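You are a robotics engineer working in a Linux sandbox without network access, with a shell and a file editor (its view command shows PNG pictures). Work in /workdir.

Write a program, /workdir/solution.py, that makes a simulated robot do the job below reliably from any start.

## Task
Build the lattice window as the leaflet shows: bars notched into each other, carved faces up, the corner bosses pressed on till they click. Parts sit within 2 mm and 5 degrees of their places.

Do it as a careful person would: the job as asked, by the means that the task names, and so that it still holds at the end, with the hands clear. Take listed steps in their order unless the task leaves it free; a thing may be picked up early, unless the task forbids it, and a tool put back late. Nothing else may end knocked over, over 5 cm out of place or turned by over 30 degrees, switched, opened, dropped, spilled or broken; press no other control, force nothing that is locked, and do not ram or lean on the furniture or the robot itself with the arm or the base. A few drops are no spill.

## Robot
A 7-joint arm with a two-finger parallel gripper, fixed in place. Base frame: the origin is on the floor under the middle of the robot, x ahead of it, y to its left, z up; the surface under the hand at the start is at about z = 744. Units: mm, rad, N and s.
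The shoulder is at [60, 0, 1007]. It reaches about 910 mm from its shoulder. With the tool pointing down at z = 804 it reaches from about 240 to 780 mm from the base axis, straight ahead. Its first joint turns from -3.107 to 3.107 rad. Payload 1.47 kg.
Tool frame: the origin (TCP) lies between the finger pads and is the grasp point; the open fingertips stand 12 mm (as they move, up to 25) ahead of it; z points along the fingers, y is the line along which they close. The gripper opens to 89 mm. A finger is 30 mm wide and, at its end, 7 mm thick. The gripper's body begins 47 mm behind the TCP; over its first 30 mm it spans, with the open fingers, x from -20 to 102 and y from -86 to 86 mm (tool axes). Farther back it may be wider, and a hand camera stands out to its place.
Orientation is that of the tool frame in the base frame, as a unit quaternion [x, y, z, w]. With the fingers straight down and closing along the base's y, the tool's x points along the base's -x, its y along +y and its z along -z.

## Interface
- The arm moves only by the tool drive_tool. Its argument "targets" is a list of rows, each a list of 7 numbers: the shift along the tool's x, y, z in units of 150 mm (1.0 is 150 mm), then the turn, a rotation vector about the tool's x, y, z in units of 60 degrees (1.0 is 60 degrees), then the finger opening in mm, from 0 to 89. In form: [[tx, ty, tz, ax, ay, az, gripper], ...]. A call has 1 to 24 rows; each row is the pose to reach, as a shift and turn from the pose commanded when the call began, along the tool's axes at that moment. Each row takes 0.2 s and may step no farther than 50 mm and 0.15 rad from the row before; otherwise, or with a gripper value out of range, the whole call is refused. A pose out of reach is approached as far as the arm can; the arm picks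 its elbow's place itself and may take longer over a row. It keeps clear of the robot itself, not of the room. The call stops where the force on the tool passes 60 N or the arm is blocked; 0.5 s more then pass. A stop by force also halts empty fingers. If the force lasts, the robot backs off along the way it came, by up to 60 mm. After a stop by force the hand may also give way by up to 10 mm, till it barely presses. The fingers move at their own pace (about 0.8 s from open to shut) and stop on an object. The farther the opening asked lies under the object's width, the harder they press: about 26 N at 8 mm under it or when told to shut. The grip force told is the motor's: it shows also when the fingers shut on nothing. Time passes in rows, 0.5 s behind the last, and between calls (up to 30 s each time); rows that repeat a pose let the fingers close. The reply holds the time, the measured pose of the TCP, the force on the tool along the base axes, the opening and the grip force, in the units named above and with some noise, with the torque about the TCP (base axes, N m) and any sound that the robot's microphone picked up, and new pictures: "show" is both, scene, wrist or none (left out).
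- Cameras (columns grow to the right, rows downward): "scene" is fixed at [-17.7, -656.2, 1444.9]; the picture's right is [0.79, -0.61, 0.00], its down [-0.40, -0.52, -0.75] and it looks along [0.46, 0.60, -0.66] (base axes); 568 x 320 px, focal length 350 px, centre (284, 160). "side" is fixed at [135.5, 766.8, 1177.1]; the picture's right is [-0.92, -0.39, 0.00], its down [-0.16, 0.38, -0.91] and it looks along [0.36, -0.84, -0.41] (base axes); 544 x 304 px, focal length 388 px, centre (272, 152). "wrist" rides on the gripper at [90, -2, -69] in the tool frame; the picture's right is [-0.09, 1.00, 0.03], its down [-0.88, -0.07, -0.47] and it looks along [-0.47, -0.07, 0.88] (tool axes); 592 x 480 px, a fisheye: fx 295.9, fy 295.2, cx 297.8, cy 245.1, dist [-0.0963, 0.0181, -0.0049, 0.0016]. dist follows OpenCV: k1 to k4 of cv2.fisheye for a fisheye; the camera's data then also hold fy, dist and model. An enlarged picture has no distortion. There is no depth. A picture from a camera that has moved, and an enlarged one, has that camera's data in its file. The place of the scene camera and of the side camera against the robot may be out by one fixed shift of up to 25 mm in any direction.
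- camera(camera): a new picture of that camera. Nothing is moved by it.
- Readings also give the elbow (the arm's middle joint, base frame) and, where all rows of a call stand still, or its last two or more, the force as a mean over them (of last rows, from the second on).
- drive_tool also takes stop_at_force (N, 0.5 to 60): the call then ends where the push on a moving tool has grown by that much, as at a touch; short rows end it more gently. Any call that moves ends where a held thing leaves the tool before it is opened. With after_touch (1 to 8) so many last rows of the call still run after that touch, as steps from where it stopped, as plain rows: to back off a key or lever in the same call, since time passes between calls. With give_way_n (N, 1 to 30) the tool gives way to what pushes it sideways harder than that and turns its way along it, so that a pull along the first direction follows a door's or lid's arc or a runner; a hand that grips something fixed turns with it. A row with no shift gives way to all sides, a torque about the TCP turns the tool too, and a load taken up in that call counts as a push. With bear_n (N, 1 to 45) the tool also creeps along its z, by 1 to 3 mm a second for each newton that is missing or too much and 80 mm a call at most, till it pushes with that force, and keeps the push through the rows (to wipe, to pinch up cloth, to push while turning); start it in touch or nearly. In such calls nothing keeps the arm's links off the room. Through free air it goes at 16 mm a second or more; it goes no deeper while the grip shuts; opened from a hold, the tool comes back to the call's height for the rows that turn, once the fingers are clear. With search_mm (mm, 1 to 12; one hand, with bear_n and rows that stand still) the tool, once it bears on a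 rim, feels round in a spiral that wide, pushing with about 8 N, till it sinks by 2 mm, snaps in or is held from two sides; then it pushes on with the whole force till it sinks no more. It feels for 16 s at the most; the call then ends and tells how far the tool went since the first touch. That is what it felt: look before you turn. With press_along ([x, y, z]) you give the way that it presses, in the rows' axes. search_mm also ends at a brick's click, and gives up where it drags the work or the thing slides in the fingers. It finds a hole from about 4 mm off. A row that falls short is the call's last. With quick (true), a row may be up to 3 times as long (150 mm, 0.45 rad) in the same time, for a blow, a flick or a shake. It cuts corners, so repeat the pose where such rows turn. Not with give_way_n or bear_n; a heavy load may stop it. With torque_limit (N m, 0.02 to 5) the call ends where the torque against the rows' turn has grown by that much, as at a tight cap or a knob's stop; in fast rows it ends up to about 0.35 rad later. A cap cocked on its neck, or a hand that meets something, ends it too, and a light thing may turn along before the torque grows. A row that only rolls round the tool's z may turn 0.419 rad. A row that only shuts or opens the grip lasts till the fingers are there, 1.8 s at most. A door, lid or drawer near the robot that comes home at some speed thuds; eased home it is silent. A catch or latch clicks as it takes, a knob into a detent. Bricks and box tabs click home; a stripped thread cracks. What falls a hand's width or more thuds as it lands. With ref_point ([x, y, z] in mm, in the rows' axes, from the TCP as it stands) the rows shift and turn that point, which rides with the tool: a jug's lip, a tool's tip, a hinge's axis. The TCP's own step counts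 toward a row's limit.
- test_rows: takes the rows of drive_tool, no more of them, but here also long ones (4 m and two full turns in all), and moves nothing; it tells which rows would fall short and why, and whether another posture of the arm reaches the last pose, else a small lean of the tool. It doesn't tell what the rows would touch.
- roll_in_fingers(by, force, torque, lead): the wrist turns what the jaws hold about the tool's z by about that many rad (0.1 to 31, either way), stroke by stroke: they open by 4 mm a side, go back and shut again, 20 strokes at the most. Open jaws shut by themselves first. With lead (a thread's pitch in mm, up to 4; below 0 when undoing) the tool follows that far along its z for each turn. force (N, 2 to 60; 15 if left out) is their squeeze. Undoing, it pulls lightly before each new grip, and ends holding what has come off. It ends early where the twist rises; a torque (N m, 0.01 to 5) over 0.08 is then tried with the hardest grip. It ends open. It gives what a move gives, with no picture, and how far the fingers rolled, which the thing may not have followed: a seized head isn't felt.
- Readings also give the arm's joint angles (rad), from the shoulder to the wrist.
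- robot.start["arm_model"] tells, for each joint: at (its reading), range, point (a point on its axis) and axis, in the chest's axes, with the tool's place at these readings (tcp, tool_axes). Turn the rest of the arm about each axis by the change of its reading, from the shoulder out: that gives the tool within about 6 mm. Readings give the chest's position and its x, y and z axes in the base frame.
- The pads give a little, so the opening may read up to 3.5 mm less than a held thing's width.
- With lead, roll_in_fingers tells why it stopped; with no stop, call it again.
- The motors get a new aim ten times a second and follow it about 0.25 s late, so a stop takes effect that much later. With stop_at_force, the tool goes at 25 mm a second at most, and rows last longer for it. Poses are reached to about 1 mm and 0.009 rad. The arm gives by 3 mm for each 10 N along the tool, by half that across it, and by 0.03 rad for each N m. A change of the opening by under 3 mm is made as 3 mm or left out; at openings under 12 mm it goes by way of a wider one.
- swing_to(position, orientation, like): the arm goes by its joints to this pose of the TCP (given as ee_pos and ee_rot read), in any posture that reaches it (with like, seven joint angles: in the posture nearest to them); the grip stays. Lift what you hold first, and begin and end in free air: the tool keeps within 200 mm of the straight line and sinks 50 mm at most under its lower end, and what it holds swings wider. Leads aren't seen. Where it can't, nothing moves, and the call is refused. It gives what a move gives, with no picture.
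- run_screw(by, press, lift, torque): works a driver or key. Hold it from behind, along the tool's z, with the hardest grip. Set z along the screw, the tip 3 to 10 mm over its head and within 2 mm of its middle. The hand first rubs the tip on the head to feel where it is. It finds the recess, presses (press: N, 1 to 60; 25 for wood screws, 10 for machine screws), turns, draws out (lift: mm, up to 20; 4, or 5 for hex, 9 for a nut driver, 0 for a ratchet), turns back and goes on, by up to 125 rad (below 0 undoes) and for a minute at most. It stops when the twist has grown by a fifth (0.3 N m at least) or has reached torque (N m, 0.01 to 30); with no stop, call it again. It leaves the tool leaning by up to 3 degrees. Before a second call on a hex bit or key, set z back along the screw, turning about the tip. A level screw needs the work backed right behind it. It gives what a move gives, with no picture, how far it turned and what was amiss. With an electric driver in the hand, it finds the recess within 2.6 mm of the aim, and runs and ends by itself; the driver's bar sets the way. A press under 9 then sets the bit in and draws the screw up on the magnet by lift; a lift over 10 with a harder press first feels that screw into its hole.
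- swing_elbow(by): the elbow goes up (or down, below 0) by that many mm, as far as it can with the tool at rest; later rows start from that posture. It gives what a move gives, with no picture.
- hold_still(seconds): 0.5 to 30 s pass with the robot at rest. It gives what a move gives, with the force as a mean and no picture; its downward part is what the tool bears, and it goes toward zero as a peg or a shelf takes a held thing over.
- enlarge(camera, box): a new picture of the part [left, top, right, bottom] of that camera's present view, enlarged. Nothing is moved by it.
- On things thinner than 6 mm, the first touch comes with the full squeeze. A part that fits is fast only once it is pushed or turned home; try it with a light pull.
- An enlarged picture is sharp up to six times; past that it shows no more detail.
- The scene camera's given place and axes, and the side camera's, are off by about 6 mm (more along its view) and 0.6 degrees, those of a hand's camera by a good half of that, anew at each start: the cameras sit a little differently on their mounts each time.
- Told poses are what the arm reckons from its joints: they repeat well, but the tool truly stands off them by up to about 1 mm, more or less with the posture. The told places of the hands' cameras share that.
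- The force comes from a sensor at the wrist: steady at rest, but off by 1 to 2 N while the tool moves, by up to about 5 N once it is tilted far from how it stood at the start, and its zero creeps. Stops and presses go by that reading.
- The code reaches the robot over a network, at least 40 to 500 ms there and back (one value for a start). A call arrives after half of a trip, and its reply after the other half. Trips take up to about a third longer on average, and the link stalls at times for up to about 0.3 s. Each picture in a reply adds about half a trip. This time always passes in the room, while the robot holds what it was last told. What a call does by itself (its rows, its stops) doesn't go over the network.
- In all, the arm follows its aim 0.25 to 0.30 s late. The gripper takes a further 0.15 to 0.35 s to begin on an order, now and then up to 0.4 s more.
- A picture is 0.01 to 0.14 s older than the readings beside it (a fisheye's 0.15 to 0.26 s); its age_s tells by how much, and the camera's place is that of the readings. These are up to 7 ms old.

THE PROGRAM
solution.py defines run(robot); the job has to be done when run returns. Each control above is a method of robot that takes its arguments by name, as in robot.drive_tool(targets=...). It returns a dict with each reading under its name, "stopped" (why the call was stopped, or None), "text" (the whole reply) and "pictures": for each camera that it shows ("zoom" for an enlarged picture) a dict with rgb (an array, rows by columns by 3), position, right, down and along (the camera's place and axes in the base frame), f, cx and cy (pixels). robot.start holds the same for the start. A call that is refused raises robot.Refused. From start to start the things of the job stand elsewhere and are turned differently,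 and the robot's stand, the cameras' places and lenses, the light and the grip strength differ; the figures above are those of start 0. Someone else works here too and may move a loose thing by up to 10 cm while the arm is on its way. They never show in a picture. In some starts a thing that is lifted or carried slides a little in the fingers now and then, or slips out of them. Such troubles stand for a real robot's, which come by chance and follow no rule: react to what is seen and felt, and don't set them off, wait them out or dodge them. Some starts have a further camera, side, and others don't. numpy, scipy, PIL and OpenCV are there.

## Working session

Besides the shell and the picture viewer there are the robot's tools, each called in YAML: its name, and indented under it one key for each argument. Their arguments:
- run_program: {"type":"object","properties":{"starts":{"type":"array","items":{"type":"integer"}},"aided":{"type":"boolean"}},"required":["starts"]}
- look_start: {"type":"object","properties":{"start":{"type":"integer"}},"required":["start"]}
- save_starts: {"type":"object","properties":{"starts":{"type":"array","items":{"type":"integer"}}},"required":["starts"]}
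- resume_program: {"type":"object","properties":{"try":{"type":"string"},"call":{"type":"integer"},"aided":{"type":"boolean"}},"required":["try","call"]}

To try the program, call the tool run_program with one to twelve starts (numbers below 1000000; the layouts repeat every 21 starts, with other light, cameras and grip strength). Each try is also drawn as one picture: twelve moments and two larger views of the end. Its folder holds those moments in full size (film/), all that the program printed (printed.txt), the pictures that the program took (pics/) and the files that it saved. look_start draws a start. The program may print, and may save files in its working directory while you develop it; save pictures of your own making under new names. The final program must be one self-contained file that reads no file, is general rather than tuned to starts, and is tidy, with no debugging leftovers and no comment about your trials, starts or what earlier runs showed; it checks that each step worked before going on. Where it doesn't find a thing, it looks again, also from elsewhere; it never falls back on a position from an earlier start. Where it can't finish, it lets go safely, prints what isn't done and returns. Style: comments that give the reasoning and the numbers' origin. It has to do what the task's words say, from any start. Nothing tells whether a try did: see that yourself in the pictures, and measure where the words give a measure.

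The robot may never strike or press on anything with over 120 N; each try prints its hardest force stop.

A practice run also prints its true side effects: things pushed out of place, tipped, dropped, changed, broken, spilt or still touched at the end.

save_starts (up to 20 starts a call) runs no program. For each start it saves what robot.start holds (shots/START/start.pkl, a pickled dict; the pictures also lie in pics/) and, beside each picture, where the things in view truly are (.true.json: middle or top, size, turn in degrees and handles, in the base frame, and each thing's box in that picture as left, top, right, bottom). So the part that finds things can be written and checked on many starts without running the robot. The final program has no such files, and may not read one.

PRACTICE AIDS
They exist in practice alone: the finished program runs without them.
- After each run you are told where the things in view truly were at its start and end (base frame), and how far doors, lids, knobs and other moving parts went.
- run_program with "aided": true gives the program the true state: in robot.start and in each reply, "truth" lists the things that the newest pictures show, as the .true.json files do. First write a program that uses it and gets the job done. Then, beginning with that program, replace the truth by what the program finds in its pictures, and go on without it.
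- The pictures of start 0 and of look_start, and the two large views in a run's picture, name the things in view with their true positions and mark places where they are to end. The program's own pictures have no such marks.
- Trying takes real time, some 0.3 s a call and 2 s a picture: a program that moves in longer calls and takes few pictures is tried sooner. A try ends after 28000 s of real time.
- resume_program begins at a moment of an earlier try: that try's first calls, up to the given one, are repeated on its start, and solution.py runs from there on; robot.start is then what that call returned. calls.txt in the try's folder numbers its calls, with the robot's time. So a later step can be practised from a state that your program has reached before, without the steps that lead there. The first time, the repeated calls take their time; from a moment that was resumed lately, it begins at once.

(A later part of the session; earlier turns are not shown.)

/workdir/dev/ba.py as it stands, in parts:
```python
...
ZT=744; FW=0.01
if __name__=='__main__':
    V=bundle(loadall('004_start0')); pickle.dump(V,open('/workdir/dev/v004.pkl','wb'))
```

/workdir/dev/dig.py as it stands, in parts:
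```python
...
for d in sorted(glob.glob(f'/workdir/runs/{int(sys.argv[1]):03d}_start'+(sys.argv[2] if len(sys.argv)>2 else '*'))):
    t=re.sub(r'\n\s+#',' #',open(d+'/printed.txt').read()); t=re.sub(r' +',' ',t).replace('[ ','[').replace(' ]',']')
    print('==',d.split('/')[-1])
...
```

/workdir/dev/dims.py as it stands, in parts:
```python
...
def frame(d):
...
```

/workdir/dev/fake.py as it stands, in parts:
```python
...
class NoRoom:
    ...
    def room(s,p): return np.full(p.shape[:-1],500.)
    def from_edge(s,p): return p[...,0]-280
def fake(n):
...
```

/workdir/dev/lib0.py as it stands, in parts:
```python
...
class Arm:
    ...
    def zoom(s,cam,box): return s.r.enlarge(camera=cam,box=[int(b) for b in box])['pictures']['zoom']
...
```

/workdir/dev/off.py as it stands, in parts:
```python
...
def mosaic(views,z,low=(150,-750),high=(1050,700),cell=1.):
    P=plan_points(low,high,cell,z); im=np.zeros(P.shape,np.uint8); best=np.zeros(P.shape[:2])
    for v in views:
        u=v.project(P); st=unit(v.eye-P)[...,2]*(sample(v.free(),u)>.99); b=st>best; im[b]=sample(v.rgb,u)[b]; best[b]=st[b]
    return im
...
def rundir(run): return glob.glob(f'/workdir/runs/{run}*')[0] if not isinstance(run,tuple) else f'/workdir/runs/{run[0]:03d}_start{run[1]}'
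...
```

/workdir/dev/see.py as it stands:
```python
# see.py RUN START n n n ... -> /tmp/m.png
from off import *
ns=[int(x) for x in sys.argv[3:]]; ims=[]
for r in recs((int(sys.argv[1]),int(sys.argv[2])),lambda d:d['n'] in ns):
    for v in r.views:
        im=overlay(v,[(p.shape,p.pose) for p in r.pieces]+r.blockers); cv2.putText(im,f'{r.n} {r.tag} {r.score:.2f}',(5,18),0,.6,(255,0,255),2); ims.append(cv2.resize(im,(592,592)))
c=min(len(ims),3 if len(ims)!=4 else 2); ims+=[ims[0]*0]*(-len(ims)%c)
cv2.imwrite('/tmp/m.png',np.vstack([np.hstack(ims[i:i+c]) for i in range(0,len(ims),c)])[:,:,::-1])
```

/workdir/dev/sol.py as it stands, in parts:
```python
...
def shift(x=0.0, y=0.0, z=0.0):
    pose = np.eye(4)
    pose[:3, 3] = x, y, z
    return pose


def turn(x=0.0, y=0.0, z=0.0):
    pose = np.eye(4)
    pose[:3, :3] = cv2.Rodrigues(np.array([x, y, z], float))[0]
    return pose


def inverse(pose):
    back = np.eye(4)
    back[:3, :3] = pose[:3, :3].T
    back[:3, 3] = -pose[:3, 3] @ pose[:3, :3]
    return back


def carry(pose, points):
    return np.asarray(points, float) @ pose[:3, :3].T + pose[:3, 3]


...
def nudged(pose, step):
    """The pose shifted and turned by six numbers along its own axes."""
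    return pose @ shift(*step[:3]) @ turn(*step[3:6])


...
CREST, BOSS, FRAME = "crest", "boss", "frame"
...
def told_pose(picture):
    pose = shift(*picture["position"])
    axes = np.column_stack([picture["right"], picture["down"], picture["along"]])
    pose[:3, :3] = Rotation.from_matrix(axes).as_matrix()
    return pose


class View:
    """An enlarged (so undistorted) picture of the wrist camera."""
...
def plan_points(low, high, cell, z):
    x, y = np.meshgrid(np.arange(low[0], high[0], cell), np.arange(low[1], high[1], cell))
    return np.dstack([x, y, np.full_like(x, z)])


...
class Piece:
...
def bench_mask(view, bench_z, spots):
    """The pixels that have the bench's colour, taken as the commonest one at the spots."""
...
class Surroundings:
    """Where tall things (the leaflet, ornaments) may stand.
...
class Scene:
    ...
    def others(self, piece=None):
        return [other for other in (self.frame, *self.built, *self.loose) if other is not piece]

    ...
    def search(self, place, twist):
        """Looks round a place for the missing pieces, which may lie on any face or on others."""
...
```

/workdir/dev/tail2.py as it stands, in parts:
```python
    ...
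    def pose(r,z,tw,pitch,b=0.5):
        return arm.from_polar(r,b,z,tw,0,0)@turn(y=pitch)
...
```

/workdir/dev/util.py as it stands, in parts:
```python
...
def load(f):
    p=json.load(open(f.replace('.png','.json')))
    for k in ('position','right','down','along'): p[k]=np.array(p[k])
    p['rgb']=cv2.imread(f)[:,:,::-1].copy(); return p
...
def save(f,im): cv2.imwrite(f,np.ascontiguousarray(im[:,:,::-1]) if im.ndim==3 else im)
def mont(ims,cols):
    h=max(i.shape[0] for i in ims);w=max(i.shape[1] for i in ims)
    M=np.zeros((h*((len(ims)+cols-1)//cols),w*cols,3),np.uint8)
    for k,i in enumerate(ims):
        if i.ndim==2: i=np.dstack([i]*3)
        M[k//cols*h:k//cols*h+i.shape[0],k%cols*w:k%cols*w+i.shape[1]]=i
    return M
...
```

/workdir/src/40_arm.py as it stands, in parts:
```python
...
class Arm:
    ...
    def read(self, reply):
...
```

```bash
cd /workdir; python3 dev/dig.py 18 10 | cut -c1-900 | head -30
```

```text
== 018_start10
calibrated [475 -123 746] -1.627 1.0557 | touch -0.08 [0.1 0.1 0.3] | straighten [0.11 0.44 0.97 1.43 -0.45 1.07 0.25] | missing [] 17
dark bar [625 205 754] seat bite 13 cost 0.56 twist -1.8 t 485 :: over 2.7
dark bar [808 119 754] seat along -59 bite 14 cost 1.96 twist -0.2 t 551 :: load [0.06 -0.08 0.83 0.46 -7.45 -0.72] 0.7 #30 | load [0.47 -0.02 3.52 0.14 -60.44 -0.65] 0.78 #31 | frame [3.55 -3.6 0.07 25.2] 0.12 #32 | dark bar: the frame is no longer where it lay | put [640 140 746]-0.15 | frame [-3.02 5.19 0.1 19.14] 0.09 #34 | frame [24.08 -58.61 -0.28 125] 0.61 #35
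pale bar [343 -373 754] seat bite 6.3 cost 0.57 twist -0.7 t 691 :: confirm pale bar [343 -373 754] [-106 0.11 0.01 0.01] 0.67 #48 | pale bar: it is no longer where it lay | straighten [0.07 -0.06 -0.94 1.83 -0.06 1.35 -0.84] | confirm pale bar [338 -479 754] [114 0.03 0. -0.04] 0.47 #51 | confirm cross moulding [398 -424 752] [-0.19 -0.02 0. -2.97] 0.11 #52 #53
pale bar [343 -364 754] seat bite 6.3 cost 0.61 twist -0.7 t 770 :: confirm pale bar [343 -364 754] [-115 -0.09 0.02 -0.11] 0.75 #56 | pale bar: it is no longer where it lay | confirm pale bar [338 -479 754] [9.13 0.05 -0. 0.77] 0.33 #59 #60
pale bar [508 187 754] seat bite 6.3 cost 0.35 twist 1.0 t 1127 :: second pale bar [343 -373 754] up [0. 0. 1.] low -0.3 0.65 0.65 #116 | second pale bar [343 -373 754] up [0. 0. 1.] low -0.3 0.65 0.66 #117 | second pale bar [343 -373 754] up [0. -0.05 1.] low -0.2 0.59 0.8 #118
pale bar [343 -373 754] seat bite 6.3 cost 0.57 twist -0.7 t 1397 :: confirm pale bar [343 -373 754] [-53.22 0.2 0.09 0.25] 0.79 #122 | pale bar: it is no longer where it lay | frame [-0.51 0.14 -0.03 0.06] 0.55 #123 | frame [-0.52 0.15 -0.03 0.1] 0.55 #124 | confirm pale bar [341 -426 754] [-8.41 -0.39 0.02 -0.8] 0.49 #125 #126
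pale bar [341 -434 754] seat bite 6.3 cost 0.64 twist -0.6 t 1473 :: confirm pale bar [341 -434 754] [61.68 0.4 -0.06 0.8] 0.83 #128 | pale bar: it is no longer where it lay | frame [0.03 0.12 0.01 -0.06] 0.55 #129 | frame [0.03 0.12 0.02 -0.08] 0.55 #130 | confirm pale bar [343 -373 754] [-0.04 0.05 0. -0.74] 0.55 #131 #132
pale bar [343 -373 754] seat along 8 bite 6.3 cost 0.67 twist -0.7 t 1544 :: confirm pale bar [343 -373 754] [-71.05 -0.24 0.07 0.47] 0.78 #137 | pale bar: it is no longer where it lay | frame [0.07 -0.23 0.06 -0.08] 0.55 #138 | frame [0.07 -0.23 0.07 -0.07] 0.55 #139 | confirm pale bar [340 -444 754] [71.36 -0.21 -0.07 -0.25] 0.7 #140 #141
pale bar [343 -372 754] seat along -8 bite 6.3 cost 0.65 twist -0.7 t 1620 :: confirm pale bar [343 -372 754] [-53.44 0.33 0.02 0.45] 0.79 #143 | pale bar: it is no longer where it lay | frame [-0.25 0.18 -0.01 0.09] 0.56 #144 | frame [-0.24 0.18 -0.02 0.09] 0.56 #145 | straighten [0.12 -0.07 -0.99 1.83 -0.06 1.35 -0.84] | confirm pale bar [341 -426 754] [-9.07 -0.06 0.02 -1.14] 0.5 #146 #147
pale bar [340 -435 754] seat bite 6.3 cost 0.73 twist -0.6 t 1695 :: confirm pale bar [340 -435 754] [62.21 0.33 -0.05 1.11] 0.85 #149 | pale bar: it is no longer where it lay | frame [0.55 0.31 -0.05 -0.12] 0.57 #150 | frame [0.55 0.31 -0.04 -0.08] 0.58 #151 | confirm pale bar [343 -373 754] [-0.16 -0.3 0. -0.92] 0.55 #152 #153
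pale bar [343 -373 754] seat bite 6.3 cost 0.72 twist -0.7 t 1763 :: confirm pale bar [343 -373 754] [-70.9 0. 0.06 0.77] 0.79 #156 | pale bar: it is no longer where it lay | frame [-0.04 -0.34 -0.08 0.03] 0.55 #157 | frame [-0.04 -0.34 -0.11 -0.05] 0.57 #158 | confirm pale bar [340 -444 754] [71.06 0.02 -0.06 -0.7] 0.69 #159 #160
pale bar [343 -373 754] seat along 8 bite 6.3 cost 0.74 twist -0.7 t 1834 :: confirm pale bar [343 -373 754] [-53.21 0.04 0.06 0.57] 0.79 #163 | pale bar: it is no longer where it lay | frame [-0.17 0.23 0.28 0.18] 0.56 #164 | frame [-0.17 0.23 0.28 0.18] 0.56 #165 | confirm pale bar [341 -426 754] [8.95 -0.08 -0.01 -0.71] 0.5 #166 #167
pale bar [341 -417 754] seat bite 6.3 cost 0.57 twist -0.6 t 1906 :: confirm pale bar [341 -417 754] [44.39 0.3 -0.01 1.21] 0.76 #169 | pale bar: it is no longer where it lay | frame [-0.03 0. -0.18 -0.13] 0.56 #170 | frame [-0.04 0. -0.17 -0.07] 0.56 #171 | confirm pale bar [343 -373 754] [-0.27 -0.25 0. -0.71] 0.55 #172 #173
pale bar [343 -373 754] seat along 8 bite 6.3 cost 0.67 twist -0.7 t 1980 :: confirm pale bar [343 -373 754] [-52.82 0.1 0.05 0.28] 0.78 #177 | pale bar: it is no longer where it lay | frame [-0.13 -0.19 -0.02 -0.24] 0.56 #178 | frame [-0.16 -0.19 -0.05 -0.19] 0.57 #179 | confirm pale bar [341 -426 754] [53.2 -0.28 -0.02 -0.31] 0.61 #180 #181
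pale bar [343 -372 754] seat along 8 bite 6.3 cost 0.83 twist -0.7 t 2060 :: confirm pale bar [343 -372 754] [-53.6 0.19 0.03 0.58] 0.78 #183 | pale bar: it is no longer where it lay | frame [0.21 0.14 0.03 0.16] 0.55 #184 | frame [0.2 0.14 0.03 0.2] 0.55 #185 | confirm pale bar [341 -426 754] [-8.69 -0.05 0.01 -0.69] 0.5 #186 #187
pale bar [340 -435 754] seat along -8 bite 6.3 cost 0.75 twist -0.6 t 2137 :: confirm pale bar [340 -435 754] [61.95 0.24 -0.02 0.88] 0.85 #189 | pale bar: it is no longer where it lay | frame [0. 0.07 0.08 -0.19] 0.55 #190 | frame [-0.01 0.07 0.08 -0.13] 0.56 #191 | confirm pale bar [343 -373 754] [-0.07 -0.24 0. -0.73] 0.55 #192 #193
pale bar [343 -373 754] seat along 17 bite 6.3 cost 0.80 twist -0.7 t 2215 :: confirm pale bar [343 -373 754] [-52.81 0.1 0.03 0.22] 0.78 #196 | pale bar: it is no longer where it lay | frame [-0.29 -0.2 -0.07 0.12] 0.55 #197 | frame [-0.31 -0.21 -0.06 0.19] 0.55 #198 | straighten [0.29 -0.1 -1.15 1.83 -0.1 1.35 -0.81] | confirm pale bar [341 -426 754] [52.71 -0.17 -0.01 0.02] 0.61 #199 #200
pale bar [343 -373 754] seat along 34 bite 6.3 cost 0.94 twist -0.7 t 2295 :: confirm pale bar [343 -373 754] [-52.99 0.28 0.03 0.11] 0.78 #202 | pale bar: it is no longer where it lay | frame [0.26 -0.19 0.07 -0.15] 0.55 #203 | frame [0.26 -0.19 0.08 -0.07] 0.55 #204 | confirm pale bar [341 -426 754] [-9. -0.07 0.01 -0.49] 0.49 #205 #206
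pale bar [340 -435 754] seat along -17 bite 6.3 cost 0.86 twist -0.6 t 2368 :: confirm pale bar [340 -435 754] [61.95 0.02 -0.02 0.81] 0.84 #209 | pale bar: it is no longer where it lay | frame [0.19 -0.12 0.09 0.09] 0.56 #210 | frame [0.19 -0.12 0.09 0.08] 0.56 #211 | confirm pale bar [343 -373 754] [0.23 -0.27 0. -0.73] 0.55 #212 #213 | Stopped: a pale bar wouldn't go in | Not in place: 1 x pale bar, 1 x crest, 2 x side moulding, 2 x cross moulding, 4 x boss | cpu 1171
```

View /workdir/runs/018_start10/film.png

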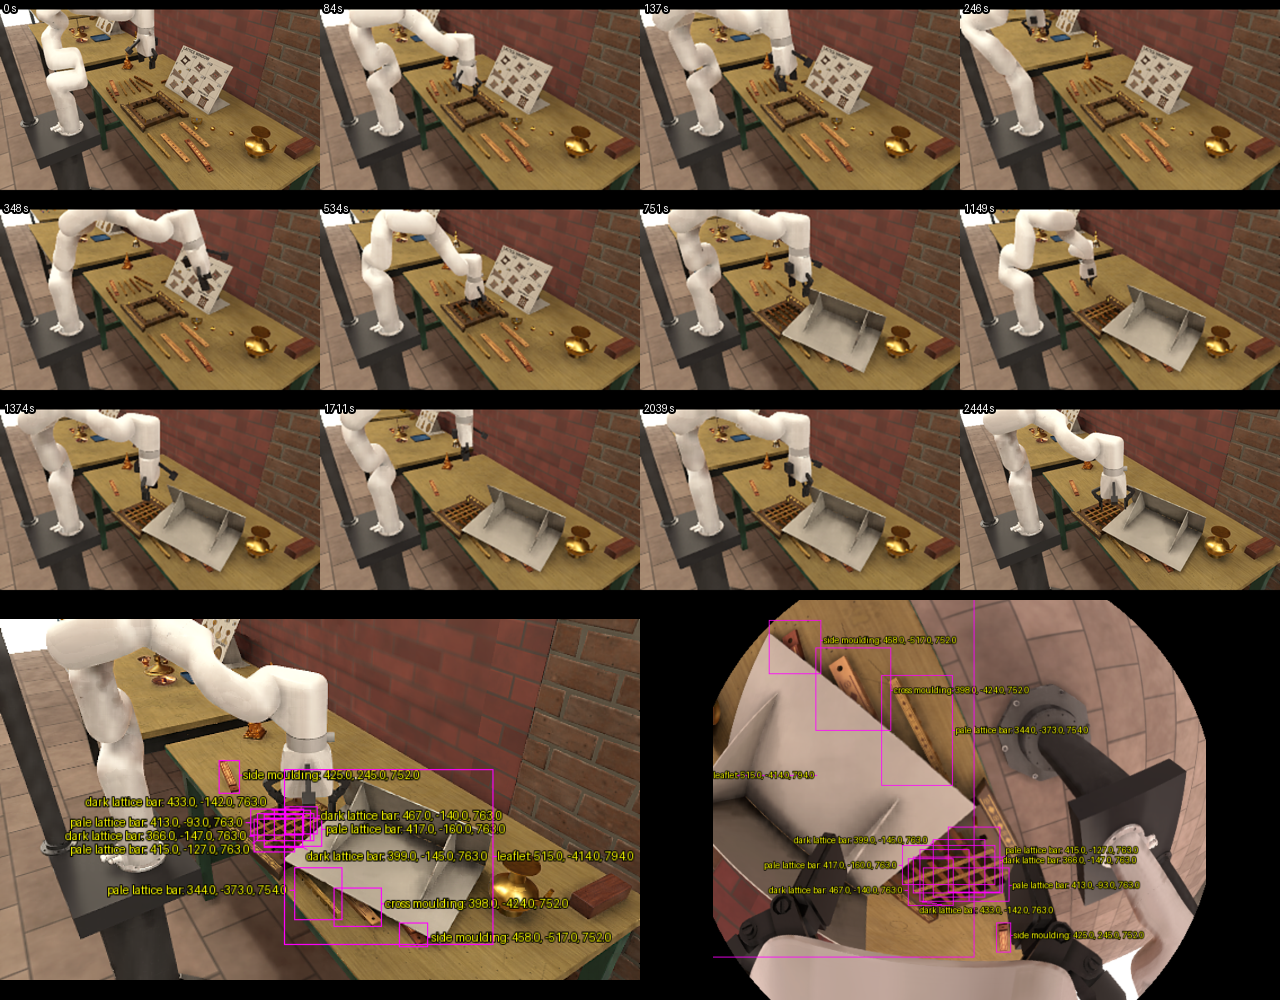

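```bash
cd /workdir && python3 dev/dig.py 18 10 all | grep "^dark bar \[808" | cut -c1-1200; awk '$0 ~ /t ?=? ?5[5-9][0-9]/ || 1' runs/018_start10/calls.txt | sed -n 1,3p | cut -c1-200; python3 - <<'E'
import re
for l in open('/workdir/runs/018_start10/calls.txt'):
    m=re.findall(r'([\d.]+) s',l)
    if m and 545<float(m[0])<600: print(l[:170].rstrip())
E
cat shots/10/pics/*scene*.true.json | python3 -c "
import json,sys
d=json.load(sys.stdin); print(type(d), str(d)[:300])"; cd dev; python3 see.py 18 10 28 29 30 31
```

```text
dark bar [808 119 754] seat along -59 bite 14 cost 1.96 twist -0.2 t 551 :: confirm dark bar [808 119 754] [0.03 0.04 0. -0.76] 0.72 #28 | confirm dark bar [808 119 754] [-0.09 -0.05 -0. -0.02] 0.71 #29 | grip 10.6 10.6 [-0.6 0.3 0.7] [-0.3 0.26 0.34 1.8 1.37 -0.81] | load [0.06 -0.08 0.83 0.46 -7.45 -0.72] 0.7 #30 | load [0.47 -0.02 3.52 0.14 -60.44 -0.65] 0.78 #31 | frame [3.55 -3.6 0.07 25.2] 0.12 #32 | dark bar: the frame is no longer where it lay | load [0.03 -0. 0.2 -0. -2.2 0.57] 0.89 #33 | put [640 140 746]-0.15 | frame [-3.02 5.19 0.1 19.14] 0.09 #34 | frame [24.08 -58.61 -0.28 125] 0.61 #35 | confirm pale bar [589 140 754] [-0.06 0.42 -0. 0.08] 0.96 #36 | confirm dark bar [640 140 754] [-0.43 0.36 0. 2.8] 0.91 #37 #38
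1 0.3 s camera
2 6.7 s drive_tool
3 8.8 s drive_tool
266 545.4 s drive_tool
267 546.9 s hold_still
268 547.4 s enlarge
269 549.6 s drive_tool
270 551.1 s hold_still
271 551.6 s enlarge
272 553.4 s test_rows
273 553.9 s test_rows
274 554.4 s test_rows
275 559.6 s drive_tool
276 561.1 s hold_still
277 561.6 s enlarge
278 564.9 s drive_tool
279 566.4 s hold_still
280 566.9 s enlarge
281 568.7 s drive_tool
282 571.1 s drive_tool
283 573.1 s drive_tool
284 574.7 s hold_still
285 575.2 s enlarge
286 581.9 s drive_tool
287 583.4 s hold_still
288 583.9 s enlarge
289 586.0 s enlarge
290 587.9 s drive_tool
291 588.7 s test_rows
292 589.2 s test_rows
293 594.1 s drive_tool
294 595.7 s hold_still
295 596.1 s enlarge
296 597.8 s drive_tool
<class 'dict'> {'time_s': 0.0, 'things': [{'name': 'dark lattice bar', 'centre': [367.0, 164.0, 754.0], 'size': [184.0, 11.0, 17.0], 'yaw': -98.0, 'tilt': 0, 'foot_top_z': [746.0, 763.0], 'box': [188, 137, 208, 166]}, {'name': 'pale lattice bar', 'centre': [344.0, -373.0, 754.0], 'size': [184.0, 11.0, 17.0], 'yaw'
```

View /tmp/m.png

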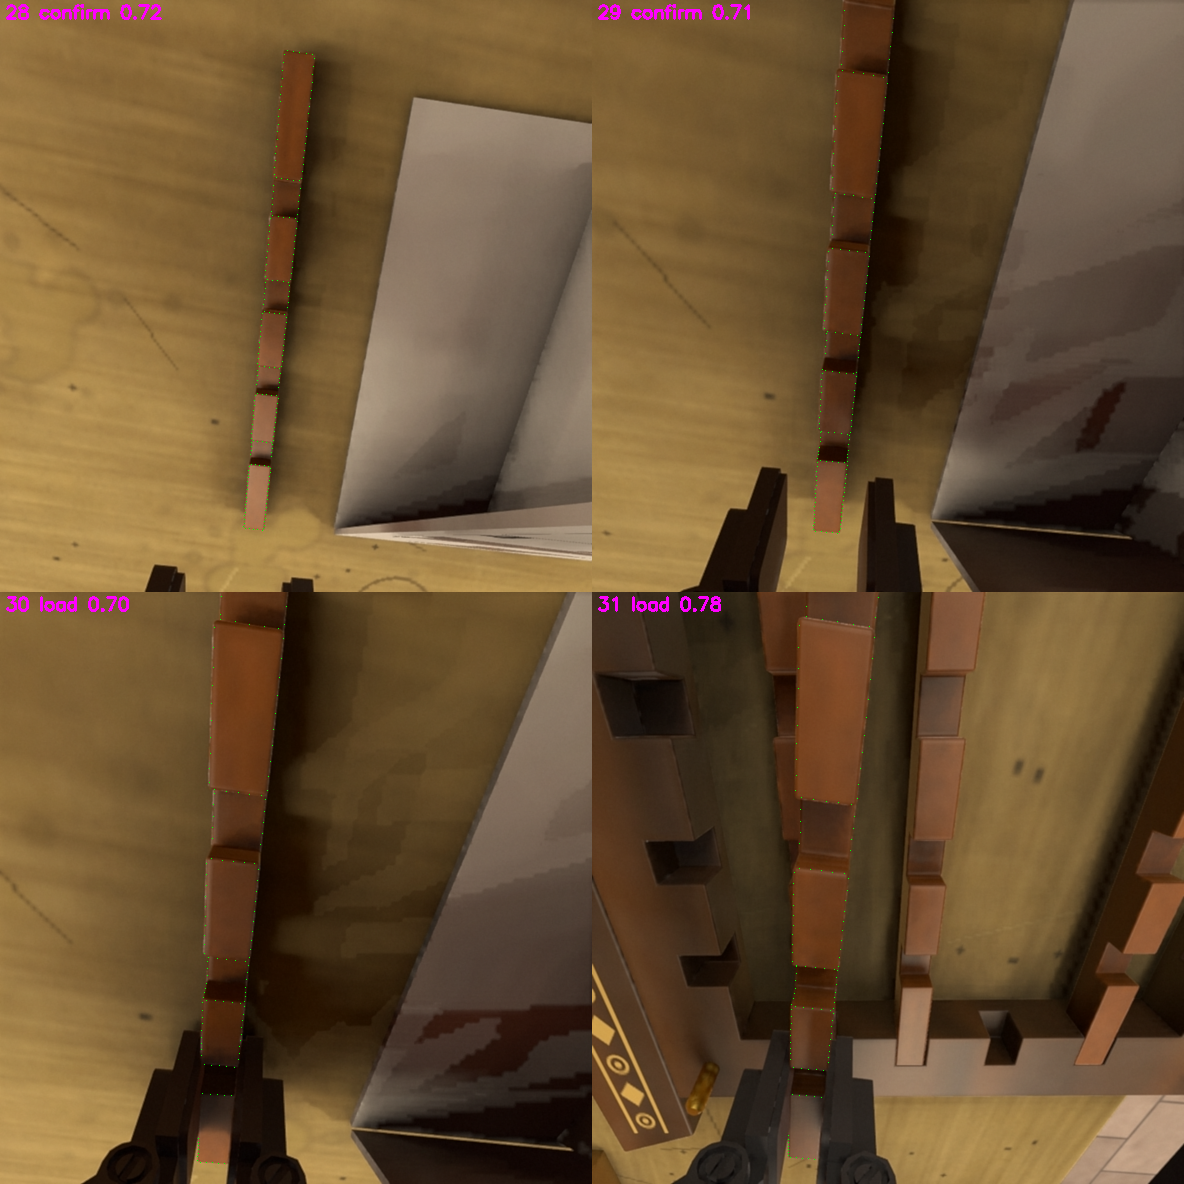

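```bash
cd /workdir && cat dev/fake.py dev/t9.py; sed -n 1,60p dev/off.py | cut -c1-200; ls runs/006_start0 | head; ls runs/018_start10/pics | head -30 | tr '\n' ' '
```

```text
from off import *
NAMES={'dark lattice bar':DARK,'pale lattice bar':PALE,'side moulding':SIDE,'cross moulding':CROSS,'peacock crest':CREST,'corner boss':BOSS}
class FakeRobot:
    def __init__(s,n): s.start=pickle.load(open(f'/workdir/shots/{n}/start.pkl','rb'))
    def camera(s,camera): return s.start
    def test_rows(s,targets): return {'text':''}
class NoRoom:
    def crowding(s,t): return np.zeros(len(t))
    def room(s,p): return np.full(p.shape[:-1],500.)
    def from_edge(s,p): return p[...,0]-280
def fake(n):
    b=Builder(FakeRobot(n)); sc=b.scene; th=truth(n)
    scale=max(max(t['size']) for t in th if 'moulding' in t['name'])/200
    for S in sc.shapes.values(): S.scale=scale
    sc.bench_z=np.mean([t['centre'][2]-8*scale for t in th if 'bar' in t['name']]); sc.surroundings=NoRoom()
    sc.frame=Piece(FRAME,sc.shapes[FRAME],shift(250,0,sc.bench_z-100))
    sc.loose=[Piece(NAMES[t['name']],sc.shapes[NAMES[t['name']]],shift(*t['centre'][:2],sc.bench_z)@turn(z=np.radians(t['yaw']))) for t in th if t['name'] in NAMES]
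    return b
from fake import *
for n in map(int,sys.argv[1:]):
    b=fake(n); sc=b.scene; sc.frame.pose=shift(500,0,sc.bench_z-60); o=[]
    for kind in KIT:
        seat=[s for s in b.seats if s.kind==kind][0]
        for p in sorted([p for p in sc.loose if p.kind==kind],key=lambda p:np.linalg.norm(p.middle-sc.frame.middle)):
            t=time.time(); g=b.planner.for_seat(p,seat)
            if g is None:
                g=b.planner.for_bench(p)[0]
                if g is None or abs(g.roll)>.1 or g.bite<5: o.append(f"{kind} r{np.hypot(p.middle[0]-60,p.middle[1]):.0f} {g and g.text.split(' cost')[0]} {time.time()-t:.0f}s")
            elif 'spare 5' in g.text: o.append(kind+' tight')
            sc.loose.remove(p)
    print(n,' | '.join(o),flush=True)
import os; os.environ['OMP_NUM_THREADS']=os.environ['OPENBLAS_NUM_THREADS']='1'
import sys,pickle,glob,json,time
from util import save,mont,loadall,load
from sol import *
np.set_printoptions(precision=2,suppress=True,linewidth=200)
def truth(s):
    th={}
    for f in glob.glob(f'/workdir/shots/{s}/pics/*.true.json'):
        for t in json.load(open(f))['things']: th[(t['name'],tuple(t['centre']))]=t
    return list(th.values())
def run_views(run):
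    st=pickle.load(open(f"/workdir/shots/{run.split('start')[1]}/start.pkl",'rb')); T=shift(*st['ee_pos']); T[:3,:3]=Rotation.from_quat(st['ee_rot']).as_matrix()
    M=inverse(T)@told_pose(st['pictures']['wrist'])
    return [View(v,told_pose(v)@inverse(M),M,89) for v in loadall(run)]
def mosaic(views,z,low=(150,-750),high=(1050,700),cell=1.):
    P=plan_points(low,high,cell,z); im=np.zeros(P.shape,np.uint8); best=np.zeros(P.shape[:2])
    for v in views:
        u=v.project(P); st=unit(v.eye-P)[...,2]*(sample(v.free(),u)>.99); b=st>best; im[b]=sample(v.rgb,u)[b]; best[b]=st[b]
    return im
def overlay(v,items,k=1.):
    im=cv2.resize(v.rgb,None,fx=k,fy=k,interpolation=cv2.INTER_CUBIC)
    for i,(S,p) in enumerate(items):
        e=visible_edges(S,p,v,items[:i]+items[i+1:]); u=(v.project(carry(p,e[:,:3]*S.scale))+.5)*k
        im[u[:,1].astype(int),u[:,0].astype(int)]=(0,255,255) if i else (0,255,0)
    return im
_S=kit_shapes(); _K={len(s.edges):k for k,s in _S.items()}
class Rec:
    def __init__(s,d):
        s.__dict__.update(d); s.d=d
        for x in _S.values(): x.scale=d['scale']
        s.views=[View(dict(rgb=cv2.imdecode(np.frombuffer(v['png'],np.uint8),1),f=v['f'],cx=v['centre'][0]+.5,cy=v['centre'][1]+.5),v['tool'],v['mount'],v['opening']) for v in d['views']]
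        s.pieces=[Piece(k,_S[k],p) for k,p in d['pieces']]; s.piece=s.pieces[0]
        s.blockers=[(_S[_K[min(_K,key=lambda m:abs(m-n))]],p) for n,p in d['blockers']]
def rundir(run): return glob.glob(f'/workdir/runs/{run}*')[0] if not isinstance(run,tuple) else f'/workdir/runs/{run[0]:03d}_start{run[1]}'
def recs(run,want=None):
    f=open(rundir(run)+'/rec.pkl','rb'); n=0
    while True:
        try: d=pickle.load(f)
        except EOFError: return
        n+=1; d['n']=n
        if want is None or want(d): yield Rec(d)
calls.txt
film
film.png
pics
printed.txt
solution.py
000_scene.json 000_scene.png 000_side.json 000_side.png 000_wrist.json 000_wrist.png 001_wrist.json 001_wrist.png 006_zoom.json 006_zoom.png 010_zoom.json 010_zoom.png 014_zoom.json 014_zoom.png 018_zoom.json 018_zoom.png 022_zoom.json 022_zoom.png 026_zoom.json 026_zoom.png 030_zoom.json 030_zoom.png 034_zoom.json 034_zoom.png 038_zoom.json 038_zoom.png 049_zoom.json 049_zoom.png 050_zoom.json 050_zoom.png 
```

```bash
cd /workdir && for s in 6 7 11 12 14; do python3 dev/dig.py 18 $s | cut -c1-700; done
```

```text
== 018_start6
calibrated [451 39.89 730] -1.481 0.9653 | touch 0.11 [0.6 -0.1 0.1] | straighten [0.55 -0.82 -1.04 1.95 -0.77 1.54 0.62] | missing [] 17
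pale bar [435 297 738] seat bite 5.8 cost 0.38 twist 1.1 t 434 :: grip 0.0 9.7 [-0.1 0.3 -0.2] [0.26 0.45 -0.05 -3.08 0.31 -3.39] | pale bar: the fingers didn't close on its width of 10 mm | confirm pale bar [435 297 738] [-7.85 2.21 0.02 -31.43] 0.05 #50 | second pale bar [392 261 738] up [0. -0. 1.] low -0.0 0.89 0.78 #54 | second pale bar [392 261 738] up [0. -0. 1.] low -0.0 0.74 0.78 #55 | second pale bar [392 261 738] up [0.01 0.09 1.] low -0.0 0.4 0.71 #59
cross moulding [448 -285 736] seat bite 9.2 cost 0.53 twist -1.0 t 783 :: left 0.2 [0.1 0.5 3.8]
cross moulding [557 -270 736] seat along -46 bite 9.2 cost 0.68 twist -0.9 t 841 :: left 0.2 [0.2 -0.1 2.9]
boss [637 53 738] seat bite 5.9 cost 0.51 twist 1.0 t 902 :: touch 0.6
boss [532 -132 738] seat bite 5.9 cost 0.48 twist -0.3 t 948 :: touch 0.72
boss [656 -320 738] seat bite 5.9 cost 0.47 twist -0.0 t 1055 :: The lattice window is built. | cpu 180
== 018_start7
calibrated [524 12.1 748] -1.467 1.0498 | touch 0.36 [0.3 -0.1 0.3] | straighten [1.08 0.42 -2.29 1.95 0.36 1.34 -0.29] | straighten [0.12 0.44 0.96 1.41 -0.45 1.09 0.24] | missing [] 17
dark bar [367 40 757] seat spare 5 bite 13 cost 0.85 twist 1.6 t 269 :: load [-0. 0.01 0.01 -0.08 0.39 0.53] 0.71 #6
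dark bar [498 260 757] seat bite 13 cost 0.57 twist -2.0 t 320 :: load [0.03 -0.01 -0.02 0.08 -0.84 0.85] 0.71 #15
dark bar [613 311 757] seat bite 13 cost 0.57 twist -1.9 t 404 :: load [-0.01 -0. 0.02 0.03 1.19 0.49] 0.71 #33
crest [638 -170 756] seat bite 11 cost 0.51 twist 0.7 t 641 :: frame [0.03 0.25 -0.05 0.02] 0.58 #79 | frame [-0.06 -0.03 0.1 -0.28] 0.59 #80
side moulding [540 -251 755] seat bite 10 cost 0.67 twist -0.9 t 683 :: inspect [1.31 0.2] [0.84 -0.42 -0.] 0.9 #90
boss [738 76 756] seat along 10 bite 5.7 cost 1.75 twist -2.2 t 883 :: touch 0.47
boss [744 -43 756] seat along 10 bite 5.7 cost 2.10 twist -2.0 t 936 :: touch 0.26
boss [678 -231 756] seat bite 6.4 cost 0.48 twist -0.2 t 1001 :: touch 0.6
boss [654 -291 756] seat bite 6.4 cost 0.47 twist -0.1 t 1058 :: touch 0.76 | The lattice window is built. | cpu 195
== 018_start11
calibrated [500 -22.3 743] -1.558 1.0403 | touch -0.15 [-0.2 -0.1 0.] | straighten [1.1 0.42 -2.3 1.97 0.36 1.32 -0.29] | straighten [0.11 0.43 0.96 1.44 -0.45 1.07 0.26] | missing [] 17
dark bar [349 67 751] seat along -58 bite 14 cost 0.77 twist -2.0 t 307 :: load [0.41 -0.02 -2.74 0.12 -41.39 0.05] 0.88 #4
crest [728 -341 750] bench along -5 pitch -0.20 bite 8.2 cost 0.82 twist -0.1 t 734 :: load [0.55 0.32 -0.12 -0.23 0.1 0.7] 0.64 #75 | load [-0.13 0.17 0. -0.16 -0.22 0.58] 0.6 #76 | put [680 180 743]0.4
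crest [680 180 750] seat along -5 bite 10 cost 0.55 twist -1.1 t 776 :: load [0.29 0.29 0. -0.5 -0.48 4.43] 0.61 #79 | load [-0.17 0.38 0. 0.11 -0.46 -0.21] 0.66 #80 | load [0.16 0.07 0. 0.28 -0.64 0.9] 0.71 #82
side moulding [496 -285 749] seat bite 9.9 cost 0.67 twist -1.0 t 830 :: left 3.5 [-1.1 -0.1 1.4] | left 3.3 [-1.7 0.5 0.7] | load [-0.1 -0. -2.82 0.1 -2.36 0.55] 0.93 #91
boss [683 17 751] seat bite 6.3 cost 0.98 twist -0.6 t 1042 :: touch 0.62
boss [737 -123 751] seat along 5 bite 6.3 cost 3.48 twist 0.2 t 1101 :: boss: the fingers met something on the way down
boss [737 -123 751] seat along 5 bite 6.3 cost 3.55 twist 0.2 t 1134 :: boss: the fingers met something on the way down
boss [587 -433 751] seat bite 6.3 cost 0.50 twist 0.2 t 1166 :: touch 0.75
boss [489 -449 751] seat along 10 bite 5.7 cost 1.15 twist 1.3 t 1230 :: touch 0.49
boss [737 -123 751] seat along 5 bite 6.3 cost 3.49 twist 0.2 t 1303 :: boss: the fingers met something on the way down
boss [737 -122 751] seat along 5 bite 6.3 cost 3.53 twist 0.2 t 1334 :: boss: the fingers met something on the way down
boss [737 -122 751] seat along 5 bite 6.3 cost 3.66 twist -0.3 t 1368 :: The lattice window is built. | cpu 222
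== 018_start12
calibrated [533 -40.11 737] -1.393 0.9422 | touch 0.45 [0.1 -0.2 0.3] | missing [] 17
dark bar [521 195 745] seat bite 12 cost 0.52 twist 1.1 t 233 :: confirm dark bar [521 196 745] [37.48 1.62 -0. -1.32] 0.28 #2 | dark bar: it is no longer where it lay | second dark bar [534 252 745] up [-0. -0.02 1.] low -0.0 0.86 0.78 #12 | second dark bar [534 252 745] up [-0. -0.01 1.] low -0.0 0.86 0.81 #13 | second dark bar [534 252 745] up [-0. 0.27 -0.96] low -0.0 0.68 0.73 #14 | second dark bar [533 252 745] up [0. 0.29 -0.96] low -0.0 0.66 0.7 #15 | second dark bar [533 252 745] up [-0. 0.27 -0.96] low -0.0 0.63 0.72 #16
crest [713 -423 744] bench pitch -0.40 bite 8.8 cost 0.43 twist 0.7 t 637 :: put [500 -480 737]-0.52
cross moulding [469 -320 743] seat bite 9.0 cost 0.51 twist -1.0 t 783 :: left 0.2 [0.5 -0.8 0.9]
cross moulding [597 -409 743] seat along -45 bite 9.0 cost 0.66 twist -0.7 t 833 :: left 5.8 [0.4 -0.8 2.] | left 5.5 [0. -0.9 2.6] | over 5.8
boss [584 -212 744] seat bite 5.7 cost 0.48 twist -0.1 t 891 :: touch 0.46
boss [699 -183 744] seat bite 5.7 cost 0.52 twist -0.8 t 939 :: touch 0.53
boss [674 -316 744] seat bite 5.7 cost 0.45 twist -0.0 t 1042 :: touch 0.34 | The lattice window is built. | cpu 214
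== 018_start14
calibrated [455 -22.18 735] -1.57 1.0688 | touch 0.52 [-0.3 0.1 0.1] | straighten [1.49 0.3 -2.59 2. 0.18 1.26 -0.15] | straighten [0.12 0.43 0.94 1.46 -0.45 1.04 0.25] | missing [] 17
dark bar [547 147 744] seat along -34 bite 13 cost 0.61 twist -0.3 t 293 :: load [-0.12 -0.03 -1.24 0.17 7.31 0.19] 0.65 #3
dark bar [307 196 744] seat bite 13 cost 0.52 twist 0.8 t 354 :: load [-0. 0.01 0.03 -0.06 -0.65 -0.15] 0.7 #15
dark bar [365 273 744] seat bite 13 cost 0.52 twist 0.8 t 464 :: load [-0.01 -0.01 0.01 0.03 -1.07 0.28] 0.67 #33
pale bar [362 -369 744] seat bite 6.4 cost 0.54 twist -0.6 t 613 :: pale bar: stopped in row 5: the held thing left the tool; the commanded pose is now the measured one | second pale bar [377 -349 744] up [0. 0. 1.] low -0.1 0.98 0.96 #63 | second pale bar [377 -349 744] up [0. 0. 1.] low -0.1 0.98 0.97 #64 | second pale bar [377 -349 744] up [0. 0. 1.] low -0.1 0.72 0.95 #65
crest [629 -270 743] seat bite 11 cost 0.58 twist -2.1 t 791 :: load [-0.18 0.18 -0. -0.13 0.23 2.63] 0.48 #88 | load [-0.03 0.21 -0. 0.14 0.15 -1.53] 0.59 #89 | load [0.05 0.11 -0. 0.2 0.26 -2.08] 0.61 #91
side moulding [402 -301 742] seat bite 10 cost 0.67 twist -0.7 t 845 :: frame [-0.54 0.28 0.29 -2.24] 0.58 #101
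side moulding [463 -394 742] seat bite 10 cost 0.67 twist -0.6 t 888 :: load [-0.07 0.07 -3.64 -0.28 3.75 0.42] 0.81 #107
boss [512 -247 743] seat bite 6.5 cost 0.47 twist -0.0 t 1037 :: touch 0.6
boss [583 -455 743] seat bite 6.5 cost 0.48 twist 0.2 t 1210 :: touch 0.66 | The lattice window is built. | cpu 254
```

```bash
cd /workdir && cat dev/util.py | head -30; sed -n 1,75p src/30_vision.py
```

```text
import json,glob,numpy as np,cv2
def load(f):
    p=json.load(open(f.replace('.png','.json')))
    for k in ('position','right','down','along'): p[k]=np.array(p[k])
    p['rgb']=cv2.imread(f)[:,:,::-1].copy(); return p
def loadall(run,pat='*zoom.png'): return [load(f) for f in sorted(glob.glob(f'/workdir/runs/{run}/pics/{pat}'),key=lambda s:int(s.split('/')[-1].split('_')[0]))]
def save(f,im): cv2.imwrite(f,np.ascontiguousarray(im[:,:,::-1]) if im.ndim==3 else im)
def mont(ims,cols):
    h=max(i.shape[0] for i in ims);w=max(i.shape[1] for i in ims)
    M=np.zeros((h*((len(ims)+cols-1)//cols),w*cols,3),np.uint8)
    for k,i in enumerate(ims):
        if i.ndim==2: i=np.dstack([i]*3)
        M[k//cols*h:k//cols*h+i.shape[0],k%cols*w:k%cols*w+i.shape[1]]=i
    return M
from lib0 import project,Rz
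def orth(v,o,ex,ey,xr,yr,res):
    X,Y=np.meshgrid(np.arange(xr[0],xr[1],res),np.arange(yr[1],yr[0],-res))
    u=project(v,np.array(o)+X[...,None]*ex+Y[...,None]*ey).astype(np.float32)
    return cv2.remap(v['rgb'],u[...,0],u[...,1],cv2.INTER_CUBIC)
def grid(im,xr,yr,res,st=10):
    im=im.copy(); g=im.copy()
    for x in range(int(np.ceil(xr[0]/st))*st,int(xr[1]),st):
        c=int(round((x-xr[0])/res)); cv2.line(g,(c,0),(c,im.shape[0]),(0,255,255),1)
    for y in range(int(np.ceil(yr[0]/st))*st,int(yr[1]),st):
        r=int(round((yr[1]-y)/res)); cv2.line(g,(0,r),(im.shape[1],r),(0,255,255),1)
    im=cv2.addWeighted(im,.8,g,.2,0)
    for x in range(int(np.ceil(xr[0]/st))*st,int(xr[1]),st): cv2.putText(im,str(x),(int((x-xr[0])/res)+2,12),0,.4,(255,255,255))
    for y in range(int(np.ceil(yr[0]/st))*st,int(yr[1]),st): cv2.putText(im,str(y),(0,int((yr[1]-y)/res)-2),0,.4,(255,255,255))
    return im


# ----------------------------------------------------------------------------
# Pictures, and fitting a shape to the edges in them
# ----------------------------------------------------------------------------

def sample(image, pixels):
    pixels = np.asarray(pixels, np.float32)
    return cv2.remap(image, pixels[..., 0], pixels[..., 1], cv2.INTER_LINEAR)


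def told_pose(picture):
    pose = shift(*picture["position"])
    axes = np.column_stack([picture["right"], picture["down"], picture["along"]])
    pose[:3, :3] = Rotation.from_matrix(axes).as_matrix()
    return pose


class View:
    """An enlarged (so undistorted) picture of the wrist camera."""

    def __init__(self, picture, tool, mount, opening):
        self.rgb = np.asarray(picture["rgb"], np.uint8)
        self.f = picture["f"]
        self.centre = np.array([picture["cx"], picture["cy"]]) - 0.5  # to pixel indices
        self.tool, self.mount = tool, mount
        self.hand = hand_shape(round(opening))
        smooth = cv2.GaussianBlur(self.rgb.astype(np.float32), (0, 0), 0.8)
        self.light = cv2.blur(smooth.mean(2), (9, 9))
        self.slope_u = cv2.Scharr(smooth, -1, 1, 0, scale=1 / 32)
        self.slope_v = cv2.Scharr(smooth, -1, 0, 1, scale=1 / 32)
        self.grain = float(np.median(np.linalg.norm(self.slope_u[::3, ::3], axis=2)
                                     + np.linalg.norm(self.slope_v[::3, ::3], axis=2))) / 2

    @property
    def camera(self):
        return self.tool @ self.mount

    @property
    def eye(self):
        return self.camera[:3, 3]

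    def align(self, seen, pose):
        """Corrects the camera's place so that a thing measured at `seen` comes out at `pose`."""
        self.mount = inverse(self.tool) @ pose @ inverse(seen) @ self.camera

    def project(self, points):
        local = carry(inverse(self.camera), points)
        return self.centre + self.f * local[..., :2] / np.maximum(local[..., 2:], 1e-3)

    def rays(self, pixels):
        flat = (np.asarray(pixels, float) - self.centre) / self.f
        return np.concatenate([flat, np.ones_like(flat[..., :1])], -1) @ self.camera[:3, :3].T

    def holds(self, pixels, margin=3):
        last = np.array(self.rgb.shape[1::-1]) - 1
        return ((pixels > margin) & (pixels < last - margin)).all(-1)

    def free(self):
        """A mask of the pixels that the hand doesn't cover."""
        mask = np.ones(self.rgb.shape[:2], np.float32)
        for solid in self.hand.solids:
            outline = np.clip(self.project(carry(self.tool, solid.corners)), -2e4, 2e4)
            cv2.fillConvexPoly(mask, cv2.convexHull(outline.astype(np.int32)), 0)
        return mask


def visible_edges(shape, pose, view, others=()):
    """The rows of the shape's edges that the view shows, with the others in the way."""
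    edges = shape.edges
    sight = carry(inverse(pose), view.eye) - edges[:, :3] * shape.scale
    facing = np.column_stack([(unit(sight) * edges[:, k:k + 3]).sum(1) for k in (6, 9)])
    keep = (facing.max(1) > 0) & ((edges[:, 16] != ROUNDED) | (facing.min(1) <= 0))
    sharpness = facing.max(1) * view.f / np.linalg.norm(sight, axis=1)  # px per mm of the face
    keep &= (edges[:, 16] != PAINT) | ((facing[:, 0] > 0.3) & (sharpness > 1.5 / edges[:, 17]))
```

```bash
cd /workdir/dev && cat > real.py <<'E'
# rebuild the surveyed scene of a run offline (cached)
from fake import *
import re
def _load(run,n):
    d=rundir((run,n)); t=open(d+'/printed.txt').read()
    v=[float(x) for x in re.findall(r'-?\d+\.?\d*(?:e-?\d+)?',re.search(r'calibrated(.*)',t)[1])]
    err=float(re.search(r'\ntouch (\S+)',t)[1])
    calls=[l.split() for l in open(d+'/calls.txt')]
    files=sorted(glob.glob(d+'/pics/*zoom.json'),key=lambda s:int(s.split('/')[-1].split('_')[0]))
    ov=[]
    for f in files:
        j=json.load(open(f))
        if j['f']<420 and j['position'][2]>v[2]+390: ov.append(f)
    k=len(re.findall(r'^frame ',t,re.M))
    ov=[f for f in ov if int(f.split('/')[-1].split('_')[0])>44+4*(k-1)][:10]
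    return v,err,[load(f.replace('.json','.png')) for f in ov],t
def real(run,n):
    v,err,pics,t=_load(run,n)
    b=fake(n); sc=b.scene; arm=b.arm
    for S in sc.shapes.values(): S.scale=v[4]
    sc.bench_z=v[2]+err; sc.frame.pose=shift(v[0],v[1],sc.bench_z)@turn(z=v[3])
    for p in sc.loose: p.pose[2,3]=sc.bench_z
    for m in re.findall(r'-> boss \[(.*?)\] \[(.*?)\]',t):
        x=np.array(m[0].split(),float)
        if float(m[1])>.55 and all(np.linalg.norm(p.middle-x)>10 for p in sc.loose): sc.loose.append(Piece(BOSS,sc.shapes[BOSS],shift(x[0],x[1],sc.bench_z)))
    arm.mount=shift(z=-err)@nudged(arm.told_mount,np.array(v[5:11])/[1,1,1,1e3,1e3,1e3])
    views=[View(p,told_pose(p)@inverse(arm.told_mount),arm.mount,89) for p in pics]
    spots=carry(sc.frame.pose,plan_points((-500,-100),(500,230),15,0).reshape(-1,3))
    masks=[bench_mask(w,sc.bench_z,spots[:,:2]) for w in views]
    sc.surroundings=Surroundings(views,[m.copy() for m in masks],sc.others(),sc.bench_z)
    b.views,b.masks=views,masks
    return b
RUNS={0:13,13:14,8:14,1:15,2:15,3:15,9:17,16:17,4:17,5:17,6:18,7:18,10:18,11:18,12:18,14:18}
def hull_pic(b,low=(450,-500),high=(1050,350),cell=1.5):
    sc=b.scene; im=mosaic(b.views,sc.bench_z,low,high,cell); P=plan_points(low,high,cell,sc.bench_z)
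    for h,c in ((5,(0,255,0)),(80,(0,255,255)),(160,(0,0,255)),(240,(255,0,255))):
        m=np.uint8(sc.surroundings.room(P+(0,0,h))<0.5)
        cv2.drawContours(im,cv2.findContours(m,cv2.RETR_LIST,cv2.CHAIN_APPROX_NONE)[0],-1,c,1)
    cv2.drawContours(im,cv2.findContours(np.uint8(sc.surroundings.from_edge(P)>5),cv2.RETR_LIST,cv2.CHAIN_APPROX_NONE)[0],-1,(255,255,255),1)
    return im
if __name__=='__main__':
    ims=[]
    for n in map(int,sys.argv[1:]):
        b=real(RUNS[n],n); print(n,len(b.views)); ims.append(hull_pic(b))
    save('/tmp/m.png',mont(ims,4))
E
python3 real.py 10 11 7 14
```

```text
10 0
11 0
7 0
14 0
```

View /tmp/m.png

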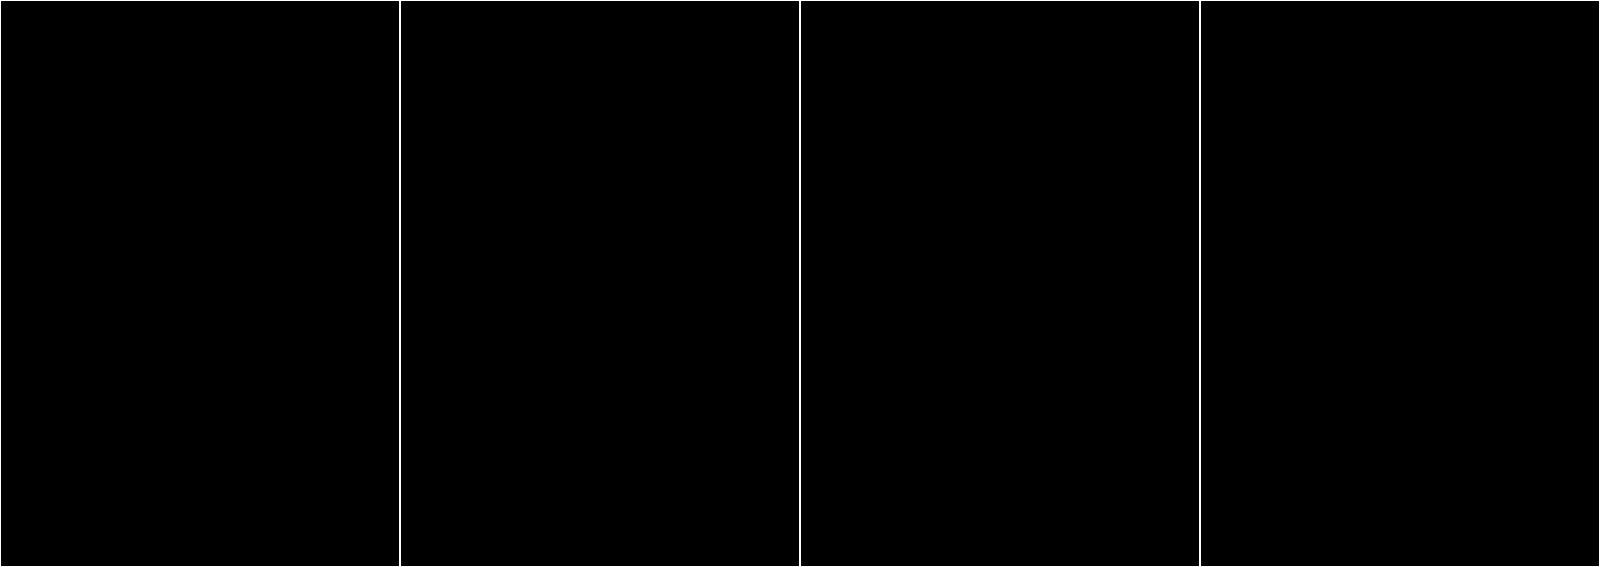

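```bash
cd /workdir/dev && python3 - <<'E'
import glob,json
fs=sorted(glob.glob('/workdir/runs/018_start10/pics/*zoom.json'),key=lambda s:int(s.split('/')[-1].split('_')[0]))
print(len(fs))
print([(f.split('/')[-1][:3],round(j['f']),round(j['position'][2])) for f in fs[:130] for j in [json.load(open(f))] if j['f']<600])
E
```

```text
416
[('006', 444, 1175), ('014', 518, 1030), ('022', 580, 969), ('026', 486, 978), ('034', 509, 988), ('038', 570, 969), ('049', 442, 1178), ('067', 444, 1177), ('083', 442, 1177), ('101', 444, 1176), ('118', 444, 1176), ('127', 442, 1194), ('144', 444, 1193), ('159', 444, 1193), ('167', 442, 1193), ('184', 442, 1192), ('193', 523, 987), ('197', 385, 877), ('202', 397, 842), ('206', 396, 879), ('208', 466, 879), ('216', 397, 851), ('222', 421, 909), ('225', 385, 939), ('231', 525, 988), ('235', 379, 877), ('240', 421, 843), ('245', 417, 880), ('246', 466, 880), ('258', 417, 851), ('264', 421, 909), ('267', 380, 939), ('272', 525, 987)]
```

```bash
cd /workdir/dev && python3 - <<'E'
s=open('real.py').read()
s=s.replace("if j['f']<420 and j['position'][2]>v[2]+390: ov.append(f)","if j['position'][2]>v[2]+390 and (not ov or np.linalg.norm(np.subtract(j['position'],last))>50): ov.append(f); last=j['position']")
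open('real.py','w').write(s)
E
python3 real.py 10 11 7 14
```

```text
10 10
11 10
7 10
14 10
```

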